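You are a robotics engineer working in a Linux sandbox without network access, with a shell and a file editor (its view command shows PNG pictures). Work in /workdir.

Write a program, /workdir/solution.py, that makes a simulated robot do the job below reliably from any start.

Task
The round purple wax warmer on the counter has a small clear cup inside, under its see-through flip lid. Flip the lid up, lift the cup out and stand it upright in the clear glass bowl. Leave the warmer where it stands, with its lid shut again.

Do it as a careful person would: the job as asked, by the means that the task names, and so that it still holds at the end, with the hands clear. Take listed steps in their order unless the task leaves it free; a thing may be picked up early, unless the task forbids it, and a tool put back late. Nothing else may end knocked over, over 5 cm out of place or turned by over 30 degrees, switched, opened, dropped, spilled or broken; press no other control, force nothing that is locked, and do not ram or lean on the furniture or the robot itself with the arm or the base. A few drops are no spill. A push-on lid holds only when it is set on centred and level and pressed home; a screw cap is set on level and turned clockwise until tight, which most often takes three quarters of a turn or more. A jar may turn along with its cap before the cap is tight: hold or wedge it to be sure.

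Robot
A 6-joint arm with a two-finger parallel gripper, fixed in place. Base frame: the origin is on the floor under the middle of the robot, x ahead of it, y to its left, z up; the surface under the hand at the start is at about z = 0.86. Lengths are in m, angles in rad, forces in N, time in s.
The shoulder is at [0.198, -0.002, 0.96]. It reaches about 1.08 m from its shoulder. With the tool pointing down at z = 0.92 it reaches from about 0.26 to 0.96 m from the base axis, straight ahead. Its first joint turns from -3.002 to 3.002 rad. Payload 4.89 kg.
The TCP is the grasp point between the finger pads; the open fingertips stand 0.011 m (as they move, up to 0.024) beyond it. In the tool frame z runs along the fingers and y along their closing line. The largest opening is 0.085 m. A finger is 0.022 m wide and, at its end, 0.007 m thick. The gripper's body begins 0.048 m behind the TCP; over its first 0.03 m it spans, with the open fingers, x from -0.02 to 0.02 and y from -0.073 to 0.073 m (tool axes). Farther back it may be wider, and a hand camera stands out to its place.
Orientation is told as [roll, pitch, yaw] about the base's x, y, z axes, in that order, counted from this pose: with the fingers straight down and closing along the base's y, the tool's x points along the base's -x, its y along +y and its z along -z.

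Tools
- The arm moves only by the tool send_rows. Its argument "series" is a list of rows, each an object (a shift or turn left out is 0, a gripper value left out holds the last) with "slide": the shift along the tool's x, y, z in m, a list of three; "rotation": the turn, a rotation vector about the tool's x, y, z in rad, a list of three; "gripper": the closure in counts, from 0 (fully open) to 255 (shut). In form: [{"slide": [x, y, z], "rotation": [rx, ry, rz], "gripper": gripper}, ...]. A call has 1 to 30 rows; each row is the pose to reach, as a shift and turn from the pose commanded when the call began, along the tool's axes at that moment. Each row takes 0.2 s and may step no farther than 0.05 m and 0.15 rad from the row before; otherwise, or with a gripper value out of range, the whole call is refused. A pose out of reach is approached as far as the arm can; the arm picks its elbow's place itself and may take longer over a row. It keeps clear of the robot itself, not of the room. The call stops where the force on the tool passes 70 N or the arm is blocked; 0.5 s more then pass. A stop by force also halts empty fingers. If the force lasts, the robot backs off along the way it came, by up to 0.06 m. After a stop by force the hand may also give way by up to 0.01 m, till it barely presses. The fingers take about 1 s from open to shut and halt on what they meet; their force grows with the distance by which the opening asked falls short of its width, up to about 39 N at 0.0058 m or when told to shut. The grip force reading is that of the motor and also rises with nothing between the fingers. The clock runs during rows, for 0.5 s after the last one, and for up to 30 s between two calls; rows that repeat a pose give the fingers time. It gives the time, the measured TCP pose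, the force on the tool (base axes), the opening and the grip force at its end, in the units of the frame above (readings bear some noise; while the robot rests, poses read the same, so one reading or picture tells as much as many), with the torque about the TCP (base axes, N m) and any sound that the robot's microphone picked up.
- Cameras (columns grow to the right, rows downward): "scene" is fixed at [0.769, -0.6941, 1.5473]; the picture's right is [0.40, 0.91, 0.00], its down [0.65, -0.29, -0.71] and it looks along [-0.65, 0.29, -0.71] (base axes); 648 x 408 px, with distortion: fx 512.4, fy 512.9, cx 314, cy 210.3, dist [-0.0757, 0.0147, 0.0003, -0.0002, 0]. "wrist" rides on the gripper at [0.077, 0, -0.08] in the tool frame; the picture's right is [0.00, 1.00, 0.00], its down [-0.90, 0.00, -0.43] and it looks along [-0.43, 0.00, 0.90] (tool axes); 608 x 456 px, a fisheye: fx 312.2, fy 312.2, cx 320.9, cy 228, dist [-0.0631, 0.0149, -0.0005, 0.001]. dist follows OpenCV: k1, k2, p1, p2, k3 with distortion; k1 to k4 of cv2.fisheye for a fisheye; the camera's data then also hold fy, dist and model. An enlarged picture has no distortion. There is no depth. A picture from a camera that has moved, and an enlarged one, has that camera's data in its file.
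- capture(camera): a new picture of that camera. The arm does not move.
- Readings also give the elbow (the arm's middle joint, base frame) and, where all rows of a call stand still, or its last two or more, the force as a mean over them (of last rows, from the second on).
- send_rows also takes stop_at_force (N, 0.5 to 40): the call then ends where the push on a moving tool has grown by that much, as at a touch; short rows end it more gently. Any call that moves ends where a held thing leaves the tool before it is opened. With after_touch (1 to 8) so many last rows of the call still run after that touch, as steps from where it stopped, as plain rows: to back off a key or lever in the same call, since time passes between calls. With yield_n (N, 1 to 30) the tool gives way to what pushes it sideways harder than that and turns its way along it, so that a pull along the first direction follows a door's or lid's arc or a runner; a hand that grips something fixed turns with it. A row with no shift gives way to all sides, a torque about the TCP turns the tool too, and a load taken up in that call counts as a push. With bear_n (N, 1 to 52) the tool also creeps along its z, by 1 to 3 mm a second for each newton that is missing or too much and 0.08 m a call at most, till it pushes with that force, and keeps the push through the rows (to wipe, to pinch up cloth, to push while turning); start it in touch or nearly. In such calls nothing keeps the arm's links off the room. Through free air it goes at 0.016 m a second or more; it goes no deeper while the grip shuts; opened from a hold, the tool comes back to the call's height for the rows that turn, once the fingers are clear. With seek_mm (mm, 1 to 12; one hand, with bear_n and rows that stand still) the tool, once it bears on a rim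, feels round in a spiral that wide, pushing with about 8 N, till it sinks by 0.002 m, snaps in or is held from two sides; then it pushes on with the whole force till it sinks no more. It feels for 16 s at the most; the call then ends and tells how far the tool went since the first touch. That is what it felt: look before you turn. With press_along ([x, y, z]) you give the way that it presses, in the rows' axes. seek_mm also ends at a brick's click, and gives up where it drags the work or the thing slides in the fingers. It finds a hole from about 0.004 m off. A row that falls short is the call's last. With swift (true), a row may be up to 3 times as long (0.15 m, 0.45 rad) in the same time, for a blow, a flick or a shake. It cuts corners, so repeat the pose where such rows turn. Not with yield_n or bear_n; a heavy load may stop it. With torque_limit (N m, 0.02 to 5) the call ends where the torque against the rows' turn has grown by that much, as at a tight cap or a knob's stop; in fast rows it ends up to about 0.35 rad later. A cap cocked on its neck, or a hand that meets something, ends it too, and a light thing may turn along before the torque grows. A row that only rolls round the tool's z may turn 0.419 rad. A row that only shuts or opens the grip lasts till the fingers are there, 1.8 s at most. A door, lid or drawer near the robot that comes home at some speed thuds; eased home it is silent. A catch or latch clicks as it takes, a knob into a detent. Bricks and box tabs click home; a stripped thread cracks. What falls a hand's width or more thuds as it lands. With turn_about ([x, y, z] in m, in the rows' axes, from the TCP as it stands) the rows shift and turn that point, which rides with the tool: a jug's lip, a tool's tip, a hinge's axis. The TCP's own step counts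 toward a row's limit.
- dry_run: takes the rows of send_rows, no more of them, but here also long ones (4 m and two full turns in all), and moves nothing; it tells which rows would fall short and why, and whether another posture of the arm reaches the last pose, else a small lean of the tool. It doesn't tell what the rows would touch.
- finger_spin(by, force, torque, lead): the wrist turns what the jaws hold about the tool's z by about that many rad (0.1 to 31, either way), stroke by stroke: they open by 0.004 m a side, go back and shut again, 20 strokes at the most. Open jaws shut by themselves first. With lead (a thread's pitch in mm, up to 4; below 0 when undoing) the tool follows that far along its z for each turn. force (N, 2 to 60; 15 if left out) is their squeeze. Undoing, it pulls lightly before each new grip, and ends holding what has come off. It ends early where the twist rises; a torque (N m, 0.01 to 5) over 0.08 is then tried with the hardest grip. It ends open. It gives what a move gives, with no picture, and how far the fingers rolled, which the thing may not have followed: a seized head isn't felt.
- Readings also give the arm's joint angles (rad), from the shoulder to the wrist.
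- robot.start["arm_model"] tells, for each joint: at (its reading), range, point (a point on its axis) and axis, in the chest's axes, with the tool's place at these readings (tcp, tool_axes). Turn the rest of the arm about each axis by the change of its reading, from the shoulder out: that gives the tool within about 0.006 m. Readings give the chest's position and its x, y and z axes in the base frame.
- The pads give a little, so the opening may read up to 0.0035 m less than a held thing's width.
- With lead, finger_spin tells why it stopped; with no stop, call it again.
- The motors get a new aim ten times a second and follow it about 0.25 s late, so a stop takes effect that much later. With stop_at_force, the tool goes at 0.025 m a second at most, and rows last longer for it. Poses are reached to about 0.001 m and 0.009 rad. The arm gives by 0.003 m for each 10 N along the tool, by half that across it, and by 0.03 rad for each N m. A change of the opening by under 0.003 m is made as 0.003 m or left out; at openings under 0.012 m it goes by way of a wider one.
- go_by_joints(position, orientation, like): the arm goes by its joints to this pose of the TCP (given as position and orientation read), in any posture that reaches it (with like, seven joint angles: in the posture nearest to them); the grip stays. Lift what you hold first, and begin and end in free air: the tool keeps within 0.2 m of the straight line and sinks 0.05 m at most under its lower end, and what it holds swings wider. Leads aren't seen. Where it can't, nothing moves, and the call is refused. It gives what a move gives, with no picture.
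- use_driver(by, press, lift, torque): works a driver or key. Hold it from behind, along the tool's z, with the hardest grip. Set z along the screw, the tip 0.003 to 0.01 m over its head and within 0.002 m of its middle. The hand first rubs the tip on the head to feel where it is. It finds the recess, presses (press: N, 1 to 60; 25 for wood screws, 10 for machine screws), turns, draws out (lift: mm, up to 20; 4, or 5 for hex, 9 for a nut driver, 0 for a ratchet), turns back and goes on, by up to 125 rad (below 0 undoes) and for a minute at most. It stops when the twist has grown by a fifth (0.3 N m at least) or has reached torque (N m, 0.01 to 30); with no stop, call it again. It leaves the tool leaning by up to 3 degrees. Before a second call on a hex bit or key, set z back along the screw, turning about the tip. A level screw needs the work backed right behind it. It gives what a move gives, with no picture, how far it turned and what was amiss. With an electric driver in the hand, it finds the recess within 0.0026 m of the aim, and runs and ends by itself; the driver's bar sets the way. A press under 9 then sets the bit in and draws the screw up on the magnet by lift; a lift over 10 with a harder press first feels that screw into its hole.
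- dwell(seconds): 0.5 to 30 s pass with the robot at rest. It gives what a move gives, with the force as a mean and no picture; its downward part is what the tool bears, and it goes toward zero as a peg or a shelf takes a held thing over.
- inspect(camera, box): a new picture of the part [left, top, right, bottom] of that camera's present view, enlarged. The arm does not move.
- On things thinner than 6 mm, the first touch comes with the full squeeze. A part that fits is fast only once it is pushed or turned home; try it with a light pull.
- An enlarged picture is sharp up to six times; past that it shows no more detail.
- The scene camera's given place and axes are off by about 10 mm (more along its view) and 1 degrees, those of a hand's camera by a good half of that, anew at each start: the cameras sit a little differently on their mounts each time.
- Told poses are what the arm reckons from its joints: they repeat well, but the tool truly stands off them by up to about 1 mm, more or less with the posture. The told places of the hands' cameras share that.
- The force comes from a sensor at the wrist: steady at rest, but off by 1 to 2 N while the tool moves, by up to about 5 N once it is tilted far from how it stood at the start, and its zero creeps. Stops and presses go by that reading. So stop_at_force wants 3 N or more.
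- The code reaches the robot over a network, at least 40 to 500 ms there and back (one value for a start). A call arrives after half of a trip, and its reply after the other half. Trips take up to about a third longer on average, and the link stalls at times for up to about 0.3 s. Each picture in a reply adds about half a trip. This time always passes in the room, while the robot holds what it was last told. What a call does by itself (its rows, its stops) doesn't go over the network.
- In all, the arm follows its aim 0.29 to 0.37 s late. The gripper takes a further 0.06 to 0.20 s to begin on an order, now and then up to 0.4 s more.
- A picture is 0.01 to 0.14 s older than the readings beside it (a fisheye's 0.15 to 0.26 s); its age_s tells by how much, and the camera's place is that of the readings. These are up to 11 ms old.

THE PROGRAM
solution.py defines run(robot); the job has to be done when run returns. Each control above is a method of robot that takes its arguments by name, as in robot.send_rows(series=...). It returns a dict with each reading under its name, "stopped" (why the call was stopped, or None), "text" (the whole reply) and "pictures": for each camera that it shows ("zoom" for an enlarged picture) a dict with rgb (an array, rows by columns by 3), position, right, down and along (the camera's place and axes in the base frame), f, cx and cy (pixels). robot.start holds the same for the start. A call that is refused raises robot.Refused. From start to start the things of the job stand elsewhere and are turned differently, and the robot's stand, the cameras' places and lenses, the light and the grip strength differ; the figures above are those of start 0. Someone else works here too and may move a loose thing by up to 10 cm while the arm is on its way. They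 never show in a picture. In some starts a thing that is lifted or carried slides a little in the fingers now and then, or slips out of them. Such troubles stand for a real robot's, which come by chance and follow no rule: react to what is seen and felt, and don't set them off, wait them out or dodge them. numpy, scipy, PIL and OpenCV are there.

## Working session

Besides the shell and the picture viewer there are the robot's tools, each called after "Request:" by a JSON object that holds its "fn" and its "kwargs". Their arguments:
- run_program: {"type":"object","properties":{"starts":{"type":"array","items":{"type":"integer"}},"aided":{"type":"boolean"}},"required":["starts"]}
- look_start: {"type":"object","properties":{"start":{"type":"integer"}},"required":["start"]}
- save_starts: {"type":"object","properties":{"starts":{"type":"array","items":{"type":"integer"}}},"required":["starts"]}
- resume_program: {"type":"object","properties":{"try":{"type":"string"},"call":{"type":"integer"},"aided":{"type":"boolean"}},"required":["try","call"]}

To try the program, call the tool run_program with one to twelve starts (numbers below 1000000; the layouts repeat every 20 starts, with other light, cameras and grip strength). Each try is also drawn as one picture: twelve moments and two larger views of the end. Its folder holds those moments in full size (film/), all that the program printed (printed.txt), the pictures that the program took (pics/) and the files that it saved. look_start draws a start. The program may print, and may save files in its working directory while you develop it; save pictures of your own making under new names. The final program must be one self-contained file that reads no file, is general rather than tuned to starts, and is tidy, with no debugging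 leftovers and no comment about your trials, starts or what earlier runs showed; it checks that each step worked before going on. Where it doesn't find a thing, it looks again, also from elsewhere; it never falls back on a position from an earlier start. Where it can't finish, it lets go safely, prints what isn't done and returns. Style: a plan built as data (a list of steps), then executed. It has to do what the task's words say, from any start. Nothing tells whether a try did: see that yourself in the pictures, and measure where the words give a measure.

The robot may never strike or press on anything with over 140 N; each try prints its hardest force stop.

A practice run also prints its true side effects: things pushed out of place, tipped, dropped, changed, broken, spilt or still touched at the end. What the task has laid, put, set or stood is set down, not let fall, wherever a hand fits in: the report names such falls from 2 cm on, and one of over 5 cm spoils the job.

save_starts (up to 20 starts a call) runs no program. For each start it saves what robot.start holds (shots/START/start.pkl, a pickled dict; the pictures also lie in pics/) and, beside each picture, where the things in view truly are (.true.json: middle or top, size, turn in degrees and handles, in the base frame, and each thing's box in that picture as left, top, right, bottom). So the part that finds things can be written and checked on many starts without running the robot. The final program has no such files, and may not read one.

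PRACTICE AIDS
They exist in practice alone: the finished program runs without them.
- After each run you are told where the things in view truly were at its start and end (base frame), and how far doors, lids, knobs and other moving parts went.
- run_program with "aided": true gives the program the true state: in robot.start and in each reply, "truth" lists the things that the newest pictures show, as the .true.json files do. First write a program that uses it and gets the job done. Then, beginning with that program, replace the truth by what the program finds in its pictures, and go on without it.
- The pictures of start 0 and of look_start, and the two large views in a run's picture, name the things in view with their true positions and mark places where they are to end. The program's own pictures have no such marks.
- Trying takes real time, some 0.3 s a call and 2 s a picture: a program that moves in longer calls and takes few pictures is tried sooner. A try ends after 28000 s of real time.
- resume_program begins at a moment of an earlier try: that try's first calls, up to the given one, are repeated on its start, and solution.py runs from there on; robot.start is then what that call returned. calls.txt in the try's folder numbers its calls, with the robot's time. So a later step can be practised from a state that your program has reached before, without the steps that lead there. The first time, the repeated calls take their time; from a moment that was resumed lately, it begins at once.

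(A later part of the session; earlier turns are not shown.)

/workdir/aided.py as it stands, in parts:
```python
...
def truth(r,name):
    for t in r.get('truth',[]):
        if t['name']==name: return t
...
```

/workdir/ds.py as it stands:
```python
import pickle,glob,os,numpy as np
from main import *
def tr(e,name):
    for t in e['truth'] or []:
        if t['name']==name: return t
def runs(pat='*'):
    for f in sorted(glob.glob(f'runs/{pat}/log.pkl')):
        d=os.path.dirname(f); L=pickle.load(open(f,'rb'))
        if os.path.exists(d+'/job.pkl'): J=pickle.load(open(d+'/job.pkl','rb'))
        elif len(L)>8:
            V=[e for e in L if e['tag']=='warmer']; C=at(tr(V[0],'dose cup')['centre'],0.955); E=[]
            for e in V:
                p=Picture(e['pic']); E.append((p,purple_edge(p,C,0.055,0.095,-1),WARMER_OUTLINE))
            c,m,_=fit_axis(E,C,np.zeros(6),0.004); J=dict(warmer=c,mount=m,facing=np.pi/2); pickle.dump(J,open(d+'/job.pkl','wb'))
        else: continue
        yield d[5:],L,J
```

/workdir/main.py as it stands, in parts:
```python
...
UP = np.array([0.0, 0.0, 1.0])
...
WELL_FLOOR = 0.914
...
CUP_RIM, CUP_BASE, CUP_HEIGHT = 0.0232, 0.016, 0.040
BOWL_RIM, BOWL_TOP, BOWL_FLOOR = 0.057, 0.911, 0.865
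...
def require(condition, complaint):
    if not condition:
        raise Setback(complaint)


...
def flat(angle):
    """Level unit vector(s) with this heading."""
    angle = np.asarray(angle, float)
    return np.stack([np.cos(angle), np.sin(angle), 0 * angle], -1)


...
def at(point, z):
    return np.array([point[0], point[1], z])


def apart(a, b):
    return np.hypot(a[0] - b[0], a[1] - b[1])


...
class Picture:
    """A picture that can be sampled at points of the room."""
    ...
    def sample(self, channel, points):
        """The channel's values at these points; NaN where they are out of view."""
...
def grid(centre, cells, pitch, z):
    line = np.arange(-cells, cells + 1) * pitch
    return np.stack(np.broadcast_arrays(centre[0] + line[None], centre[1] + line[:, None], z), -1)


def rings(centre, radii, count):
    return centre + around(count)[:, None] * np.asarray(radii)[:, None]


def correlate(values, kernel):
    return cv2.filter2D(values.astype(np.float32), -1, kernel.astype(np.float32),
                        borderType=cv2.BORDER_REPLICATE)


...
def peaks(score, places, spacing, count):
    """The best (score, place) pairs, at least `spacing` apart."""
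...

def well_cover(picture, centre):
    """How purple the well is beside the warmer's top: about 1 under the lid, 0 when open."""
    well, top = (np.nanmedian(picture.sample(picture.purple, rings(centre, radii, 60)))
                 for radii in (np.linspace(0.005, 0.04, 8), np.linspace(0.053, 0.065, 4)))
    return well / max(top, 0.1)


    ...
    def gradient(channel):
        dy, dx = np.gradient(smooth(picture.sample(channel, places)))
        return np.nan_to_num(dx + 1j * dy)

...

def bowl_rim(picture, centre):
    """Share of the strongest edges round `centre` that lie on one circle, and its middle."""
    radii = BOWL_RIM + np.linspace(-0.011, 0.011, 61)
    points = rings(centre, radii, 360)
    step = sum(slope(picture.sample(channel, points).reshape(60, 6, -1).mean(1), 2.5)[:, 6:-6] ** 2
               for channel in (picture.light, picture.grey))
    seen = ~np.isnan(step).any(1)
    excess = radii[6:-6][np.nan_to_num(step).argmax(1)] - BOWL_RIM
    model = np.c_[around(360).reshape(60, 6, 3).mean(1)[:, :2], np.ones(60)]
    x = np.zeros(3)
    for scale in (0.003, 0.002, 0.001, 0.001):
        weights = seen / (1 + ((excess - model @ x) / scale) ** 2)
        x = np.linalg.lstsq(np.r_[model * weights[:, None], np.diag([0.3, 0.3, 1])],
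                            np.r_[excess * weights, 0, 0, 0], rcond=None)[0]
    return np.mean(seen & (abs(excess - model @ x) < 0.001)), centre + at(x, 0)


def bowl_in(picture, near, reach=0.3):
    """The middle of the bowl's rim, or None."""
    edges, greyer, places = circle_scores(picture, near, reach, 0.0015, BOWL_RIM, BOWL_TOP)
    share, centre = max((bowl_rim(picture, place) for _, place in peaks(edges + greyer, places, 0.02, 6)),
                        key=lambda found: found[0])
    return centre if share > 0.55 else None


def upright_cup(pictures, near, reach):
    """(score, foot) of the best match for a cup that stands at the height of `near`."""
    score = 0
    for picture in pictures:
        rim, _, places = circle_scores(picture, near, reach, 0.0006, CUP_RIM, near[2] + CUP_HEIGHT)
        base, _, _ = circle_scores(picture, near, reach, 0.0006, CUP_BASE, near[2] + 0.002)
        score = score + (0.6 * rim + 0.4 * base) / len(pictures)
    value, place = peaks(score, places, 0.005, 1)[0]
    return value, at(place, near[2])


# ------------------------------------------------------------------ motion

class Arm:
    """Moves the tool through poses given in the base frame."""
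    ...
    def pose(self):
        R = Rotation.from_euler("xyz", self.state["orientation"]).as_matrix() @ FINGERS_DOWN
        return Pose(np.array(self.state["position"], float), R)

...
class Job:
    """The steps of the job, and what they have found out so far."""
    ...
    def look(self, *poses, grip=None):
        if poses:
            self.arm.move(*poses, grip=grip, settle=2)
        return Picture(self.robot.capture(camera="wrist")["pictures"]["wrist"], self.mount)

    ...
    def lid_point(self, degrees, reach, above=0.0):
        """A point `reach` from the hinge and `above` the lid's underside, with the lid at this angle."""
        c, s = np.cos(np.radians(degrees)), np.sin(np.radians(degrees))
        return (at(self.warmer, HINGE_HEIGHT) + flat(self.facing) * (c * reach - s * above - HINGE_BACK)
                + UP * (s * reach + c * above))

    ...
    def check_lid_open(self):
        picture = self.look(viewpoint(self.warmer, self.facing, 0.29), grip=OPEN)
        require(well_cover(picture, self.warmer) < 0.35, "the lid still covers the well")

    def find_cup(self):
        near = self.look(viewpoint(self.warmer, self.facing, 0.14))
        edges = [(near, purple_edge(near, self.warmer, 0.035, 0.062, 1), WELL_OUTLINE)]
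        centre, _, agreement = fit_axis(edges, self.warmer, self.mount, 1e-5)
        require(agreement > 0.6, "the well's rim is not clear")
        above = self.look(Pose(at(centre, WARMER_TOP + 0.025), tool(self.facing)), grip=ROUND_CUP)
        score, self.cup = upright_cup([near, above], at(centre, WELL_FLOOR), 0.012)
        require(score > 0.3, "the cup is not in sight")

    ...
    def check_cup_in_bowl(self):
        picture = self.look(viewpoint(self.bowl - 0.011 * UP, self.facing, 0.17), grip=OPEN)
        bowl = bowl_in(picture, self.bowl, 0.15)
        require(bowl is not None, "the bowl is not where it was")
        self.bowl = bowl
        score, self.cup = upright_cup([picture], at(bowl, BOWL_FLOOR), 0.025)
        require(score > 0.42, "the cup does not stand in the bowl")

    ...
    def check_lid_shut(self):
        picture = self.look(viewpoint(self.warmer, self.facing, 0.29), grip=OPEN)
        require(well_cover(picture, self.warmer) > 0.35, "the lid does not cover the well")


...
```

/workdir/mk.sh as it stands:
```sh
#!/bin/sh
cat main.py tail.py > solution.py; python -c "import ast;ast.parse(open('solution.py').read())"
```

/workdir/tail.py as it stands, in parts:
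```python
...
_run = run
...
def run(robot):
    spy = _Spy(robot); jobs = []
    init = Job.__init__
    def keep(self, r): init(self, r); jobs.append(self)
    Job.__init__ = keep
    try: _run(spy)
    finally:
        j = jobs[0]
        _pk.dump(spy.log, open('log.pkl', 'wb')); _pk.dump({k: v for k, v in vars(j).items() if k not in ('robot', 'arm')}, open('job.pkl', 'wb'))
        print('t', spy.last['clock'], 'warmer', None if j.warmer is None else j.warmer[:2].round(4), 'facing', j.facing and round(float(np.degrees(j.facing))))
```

```bash
cd /workdir && cat > b3.py <<'E'
from ds import *
def hat(picture,near,reach,pitch,radius,z,gap,w=0.5):
    margin=int((radius+gap)/pitch)+4
    places=grid(near,round(reach/pitch)+margin,pitch,z); off=grid((0,0),margin,pitch,0)
    angle=np.arctan2(off[...,1],off[...,0]); r=np.linalg.norm(off,axis=-1)
    def ring(q):
        k=np.exp(-((r-q)/pitch)**2); return k/k.sum()
    K=ring(radius)-w*(ring(radius-gap)+ring(radius+gap)); I=slice(margin,-margin)
    sm=lambda v,s=0.8: cv2.GaussianBlur(v.astype(np.float32),(0,0),s)
    def grad(ch):
        dy,dx=np.gradient(sm(picture.sample(ch,places))); return np.nan_to_num(dx+1j*dy)
    l,g=grad(picture.light),grad(picture.grey)
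    T=l*l+g*g; E=sm(abs(l)**2+abs(g)**2)+0.003**2
    return (correlate(sm(T.real)/E,K*np.cos(2*angle))+correlate(sm(T.imag)/E,K*np.sin(2*angle)))[I,I],places[I,I]
if __name__=='__main__':
  Bw=[]; R={}
  for n,L,J in runs():
    for e in L:
        if e['tag'] in('survey','bowl','bowl2','placed','find_bowl','set_cup_down','check_cup_in_bowl') and tr(e,'glass blending bowl'):
            B=at(tr(e,'glass blending bowl')['centre'],BOWL_TOP); p=Picture(e['pic'],J['mount'])
            s,X=hat(p,B,0.25,0.0015,BOWL_RIM,BOWL_TOP,0.006)
            c=[(v,bowl_rim(p,q)[0],apart(q,B)) for v,q in peaks(s,X,0.02,5)]
            Bw.append((*c[0],max(a+b for a,b,_ in c[1:]),np.percentile(s,99)))
    W=[e for e in L if e['tag'] in('well','above','find_cup')]; C=at(tr(W[0],'dose cup')['centre'],0)
    def cup(E,c,z,reach,gap,w):
        S=0
        for e in E:
            p=Picture(e['pic'],J['mount']); a,X=hat(p,c,reach,0.0006,CUP_RIM,z+0.04,gap,w); b,_=hat(p,c,reach,0.0006,CUP_BASE,z+0.002,gap,w); S=S+(0.6*a+0.4*b)/len(E)
        d=np.linalg.norm((X-c)[...,:2],axis=-1); return S[d<0.005].max(),S[d>0.007].max(),S.max(),d.flat[S.argmax()]
    for cfg in((0.003,0),(0.003,0.5),(0.004,0.5),(0.005,0.5),(0.004,0.25)):
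        R.setdefault((cfg,'well'),[]).append(cup(W,C,WELL_FLOOR,0.024,*cfg))
        for e in L:
            if e['tag'] in('placed','check_cup_in_bowl'): R.setdefault((cfg,'bowl'),[]).append(cup([e],at(tr(e,'dose cup')['centre'],0),BOWL_FLOOR,0.024,*cfg))
            if e['tag'] in('bowl',): R.setdefault((cfg,'none'),[]).append(cup([e],at(tr(e,'glass blending bowl')['centre'],0),BOWL_FLOOR,0.024,*cfg))
  Bw=np.array(Bw); print('bowl true sum',np.sort(Bw[:,0]+Bw[:,1])[:5].round(2),'err',Bw[:,2].max(),'false',np.sort(Bw[:,3])[-5:].round(2),'p99',Bw[:,4].max())
  for k,v in R.items():
    v=np.array(v); print(k,np.sort(v[:,0])[:3].round(2),np.sort(v[:,1 if k[1]!='none' else 2])[-3:].round(2),'ratio',(v[:,0]/v[:,1]).min().round(2),'err',(np.sort(v[:,3])[-3:]*1000).round(1))
E
time python b3.py
```

```text
bowl true sum [0.95 1.11 1.14 1.16 1.2 ] err 0.004500000000000004 false [0.64 0.64 0.65 0.67 0.84] p99 0.13716129958629608
((0.003, 0), 'well') [0.45 0.46 0.49] [0.38 0.39 0.4 ] ratio 1.37 err [2.2 2.2 2.5]
((0.003, 0), 'none') [0.14 0.15 0.18] [0.32 0.33 0.33] ratio 0.53 err [18.6 19.4 19.8]
((0.003, 0), 'bowl') [0.56 0.63 0.66] [0.43 0.43 0.44] ratio 1.36 err [2.5 3.1 3.2]
((0.003, 0.5), 'well') [0.24 0.25 0.26] [0.13 0.14 0.15] ratio 2.2 err [2.2 2.5 2.5]
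((0.003, 0.5), 'none') [0.1  0.1  0.11] [0.2  0.2  0.21] ratio 0.5 err [18.8 21.5 33.9]
((0.003, 0.5), 'bowl') [0.27 0.29 0.29] [0.21 0.22 0.23] ratio 1.27 err [2.5 3.1 3.2]
((0.004, 0.5), 'well') [0.27 0.34 0.34] [0.17 0.17 0.17] ratio 2.1 err [2.2 2.5 2.5]
((0.004, 0.5), 'none') [0.12 0.13 0.14] [0.22 0.22 0.24] ratio 0.58 err [21.2 31.4 33.5]
((0.004, 0.5), 'bowl') [0.37 0.37 0.43] [0.25 0.29 0.31] ratio 1.57 err [2.5 2.5 2.5]
((0.005, 0.5), 'well') [0.29 0.38 0.39] [0.22 0.23 0.23] ratio 1.89 err [2.2 2.2 2.5]
((0.005, 0.5), 'none') [0.12 0.12 0.13] [0.23 0.23 0.26] ratio 0.62 err [20.7 22.3 33.9]
((0.005, 0.5), 'bowl') [0.37 0.41 0.48] [0.28 0.32 0.32] ratio 1.42 err [2.7 2.7 3. ]
((0.004, 0.25), 'well') [0.36 0.4  0.42] [0.25 0.25 0.26] ratio 1.69 err [2.2 2.5 2.5]
((0.004, 0.25), 'none') [0.12 0.14 0.15] [0.25 0.26 0.27] ratio 0.5 err [18.  18.3 18.5]
((0.004, 0.25), 'bowl') [0.47 0.5  0.54] [0.33 0.34 0.34] ratio 1.53 err [2.5 2.5 2.5]
real	0m14.645s
user	0m13.832s
sys	0m0.762s
```

```bash
cd /workdir && cat > l1.py <<'E'
from ds import *
class R: start={}
for n,L,J in runs('01[23]*'):
    j=Job(R); j.__dict__.update(J); out=[]
    for e in L:
        if e['tag'] in('check_lid_open','check_lid_shut'):
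            p=Picture(e['pic'],J['mount'])
            v=p.sample(p.purple,rings(j.warmer,np.linspace(0.005,0.042,8),60)); top=np.median(p.sample(p.purple,rings(j.warmer,np.linspace(0.053,0.065,4),60)))
            side=np.cross(UP,flat(j.facing)); sc=[]
            for d in range(80,112,2):
                X=np.array([j.lid_point(d,r) for r in (0.132,0.136,0.14)])[:,None]+side*np.array([-.024,-.02,-.008,0,.008,.02,.024])[:,None]
                w=(p.sample(p.purple,X)/0.1).clip(0,1); w2=(p.sample(p.purple,np.array([j.lid_point(d,r) for r in (0.152,0.156)])[:,None]+side*np.array([-.008,0,.008])[:,None])/0.1).clip(0,1)
                sc.append(w[:,2:5].mean()-max(w[:,[0,1,5,6]].mean(),w2.mean()))
            out.append('%s p50 %.2f p80 %.2f top %.2f tab %.2f@%d'%(e['tag'][10:],np.median(v),np.percentile(v,80),top,np.nanmax(sc),80+2*np.nanargmax(sc)))
    print(n,*out,sep=' | ')
E
python l1.py
```

```text
012_start10 | open p50 -0.02 p80 -0.01 top 0.20 tab 1.00@104 | shut p50 0.19 p80 0.21 top 0.26 tab 0.56@100
012_start3 | open p50 -0.01 p80 0.01 top 0.16 tab 1.00@96 | shut p50 0.12 p80 0.18 top 0.21 tab 0.02@92
013_start11 | open p50 0.01 p80 0.01 top 0.18 tab 0.98@104 | shut p50 0.08 p80 0.13 top 0.26 tab 0.58@100
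013_start12 | open p50 -0.00 p80 0.01 top 0.21 tab 1.00@102 | shut p50 0.18 p80 0.22 top 0.27 tab 0.54@98
013_start13 | open p50 0.04 p80 0.04 top 0.23 tab 1.00@104 | shut p50 0.19 p80 0.25 top 0.26 tab 0.51@98
013_start14 | open p50 0.00 p80 0.02 top 0.18 tab 1.00@100 | shut p50 0.18 p80 0.21 top 0.22 tab 0.17@94
013_start15 | open p50 0.00 p80 0.01 top 0.17 tab 0.96@110 | shut p50 0.08 p80 0.14 top 0.27 tab 0.40@96
013_start16 | open p50 0.00 p80 0.01 top 0.20 tab 0.98@110 | shut p50 0.19 p80 0.23 top 0.21 tab 0.33@100
013_start17 | open p50 0.01 p80 0.03 top 0.18 tab 1.00@100 | shut p50 0.18 p80 0.23 top 0.25 tab 0.08@102
013_start18 | open p50 0.04 p80 0.05 top 0.23 tab 0.99@110
013_start19 | open p50 0.00 p80 0.00 top 0.16 tab 1.00@102 | shut p50 0.07 p80 0.13 top 0.27 tab 0.50@100
013_start9 | open p50 -0.01 p80 -0.00 top 0.20 tab 1.00@100 | shut p50 0.17 p80 0.21 top 0.25 tab 0.26@100
```

```bash
cd /workdir && python - <<'E'
import re
s=open('main.py').read()
a=s.index('def well_cover'); b=s.index('def bowl_rim')
s=s[:a]+'''def well_is_covered(picture, centre):
    """Whether the metal well shows the lid's tint, judged against the warmer's top."""
    well, top = (picture.sample(picture.purple, rings(centre, radii, 60))
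                 for radii in (np.linspace(0.005, 0.042, 8), np.linspace(0.053, 0.065, 4)))
    return np.nanpercentile(well, 80) > 0.35 * max(np.nanmedian(top), 0.1)


def edge_field(picture, places):
    """The edges' directions at a grid of places, as doubled angles of length up to 1."""
    def smooth(values):
        return cv2.GaussianBlur(values.astype(np.float32), (0, 0), 0.8)

    tensor, energy = 0, 0.003 ** 2
    for channel in (picture.light, picture.grey):
        dy, dx = np.nan_to_num(np.gradient(smooth(picture.sample(channel, places))))
        tensor = tensor + smooth(dx * dx - dy * dy) + 2j * smooth(dx * dy)
        energy = energy + smooth(dx * dx + dy * dy)
    return tensor / energy


def circle_scores(picture, near, reach, pitch, radius, z, gap):
    """How much better the edges follow a level circle about each place than those `gap` beside it."""
    margin = int((radius + gap) / pitch) + 4
    places = grid(near, round(reach / pitch) + margin, pitch, z)
    offsets = grid((0, 0), margin, pitch, 0)
    angle = np.arctan2(offsets[..., 1], offsets[..., 0])
    kernel = 0
    for weight, r in ((1, radius), (-0.5, radius - gap), (-0.5, radius + gap)):
        ring = np.exp(-((np.linalg.norm(offsets, axis=-1) - r) / pitch) ** 2)
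        kernel = kernel + weight * ring / ring.sum()
    edges = edge_field(picture, places)
    score = correlate(edges.real, kernel * np.cos(2 * angle)) + correlate(edges.imag, kernel * np.sin(2 * angle))
    return score[margin:-margin, margin:-margin], places[margin:-margin, margin:-margin]


'''+s[b:]
a=s.index('def bowl_in'); b=s.index('# ------------------------------------------------------------------ motion')
s=s[:a]+'''def bowl_in(picture, near, reach=0.3):
    """The middle of the bowl's rim, or None. A faint rim counts only just where it is expected."""
    scores, places = circle_scores(picture, near, reach, 0.0015, BOWL_RIM, BOWL_TOP, 0.006)
    score, place = peaks(scores, places, 0.02, 1)[0]
    share, centre = bowl_rim(picture, place)
    if score + share > 0.9:
        return centre
    return place if score > 0.28 and apart(place, near) < 0.008 else None


def upright_cup(pictures, near, reach):
    """(score, foot) of the best match for a cup that stands at the height of `near`."""
    score = 0
    for picture in pictures:
        rim, places = circle_scores(picture, near, reach, 0.0006, CUP_RIM, near[2] + CUP_HEIGHT, 0.004)
        base, _ = circle_scores(picture, near, reach, 0.0006, CUP_BASE, near[2] + 0.002, 0.004)
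        score = score + (0.6 * rim + 0.4 * base) / len(pictures)
    value, place = peaks(score, places, 0.005, 1)[0]
    return value, at(place, near[2])


'''+s[b:]
s=s.replace('require(well_cover(picture, self.warmer) < 0.35,','require(not well_is_covered(picture, self.warmer),')
s=s.replace('require(well_cover(picture, self.warmer) > 0.35,','require(well_is_covered(picture, self.warmer),')
s=s.replace('at(centre, WELL_FLOOR), 0.012)\n        require(score > 0.3,','at(centre, WELL_FLOOR), 0.024)\n        require(score > 0.2,').replace('require(score > 0.42,','require(score > 0.28,')
open('main.py','w').write(s)
t=open('tail.py').read()
t=t.replace("""    try: _run(spy)
""","""    try:
        j = _run(spy)
        if j is not None and j.cup is not None:
            p = j.arm.pose.p; print('cup', spy.truth.get('dose cup'))
            j.look()
""")
open('tail.py','w').write(t)
E
./mk.sh
```

```text
(no output)
```

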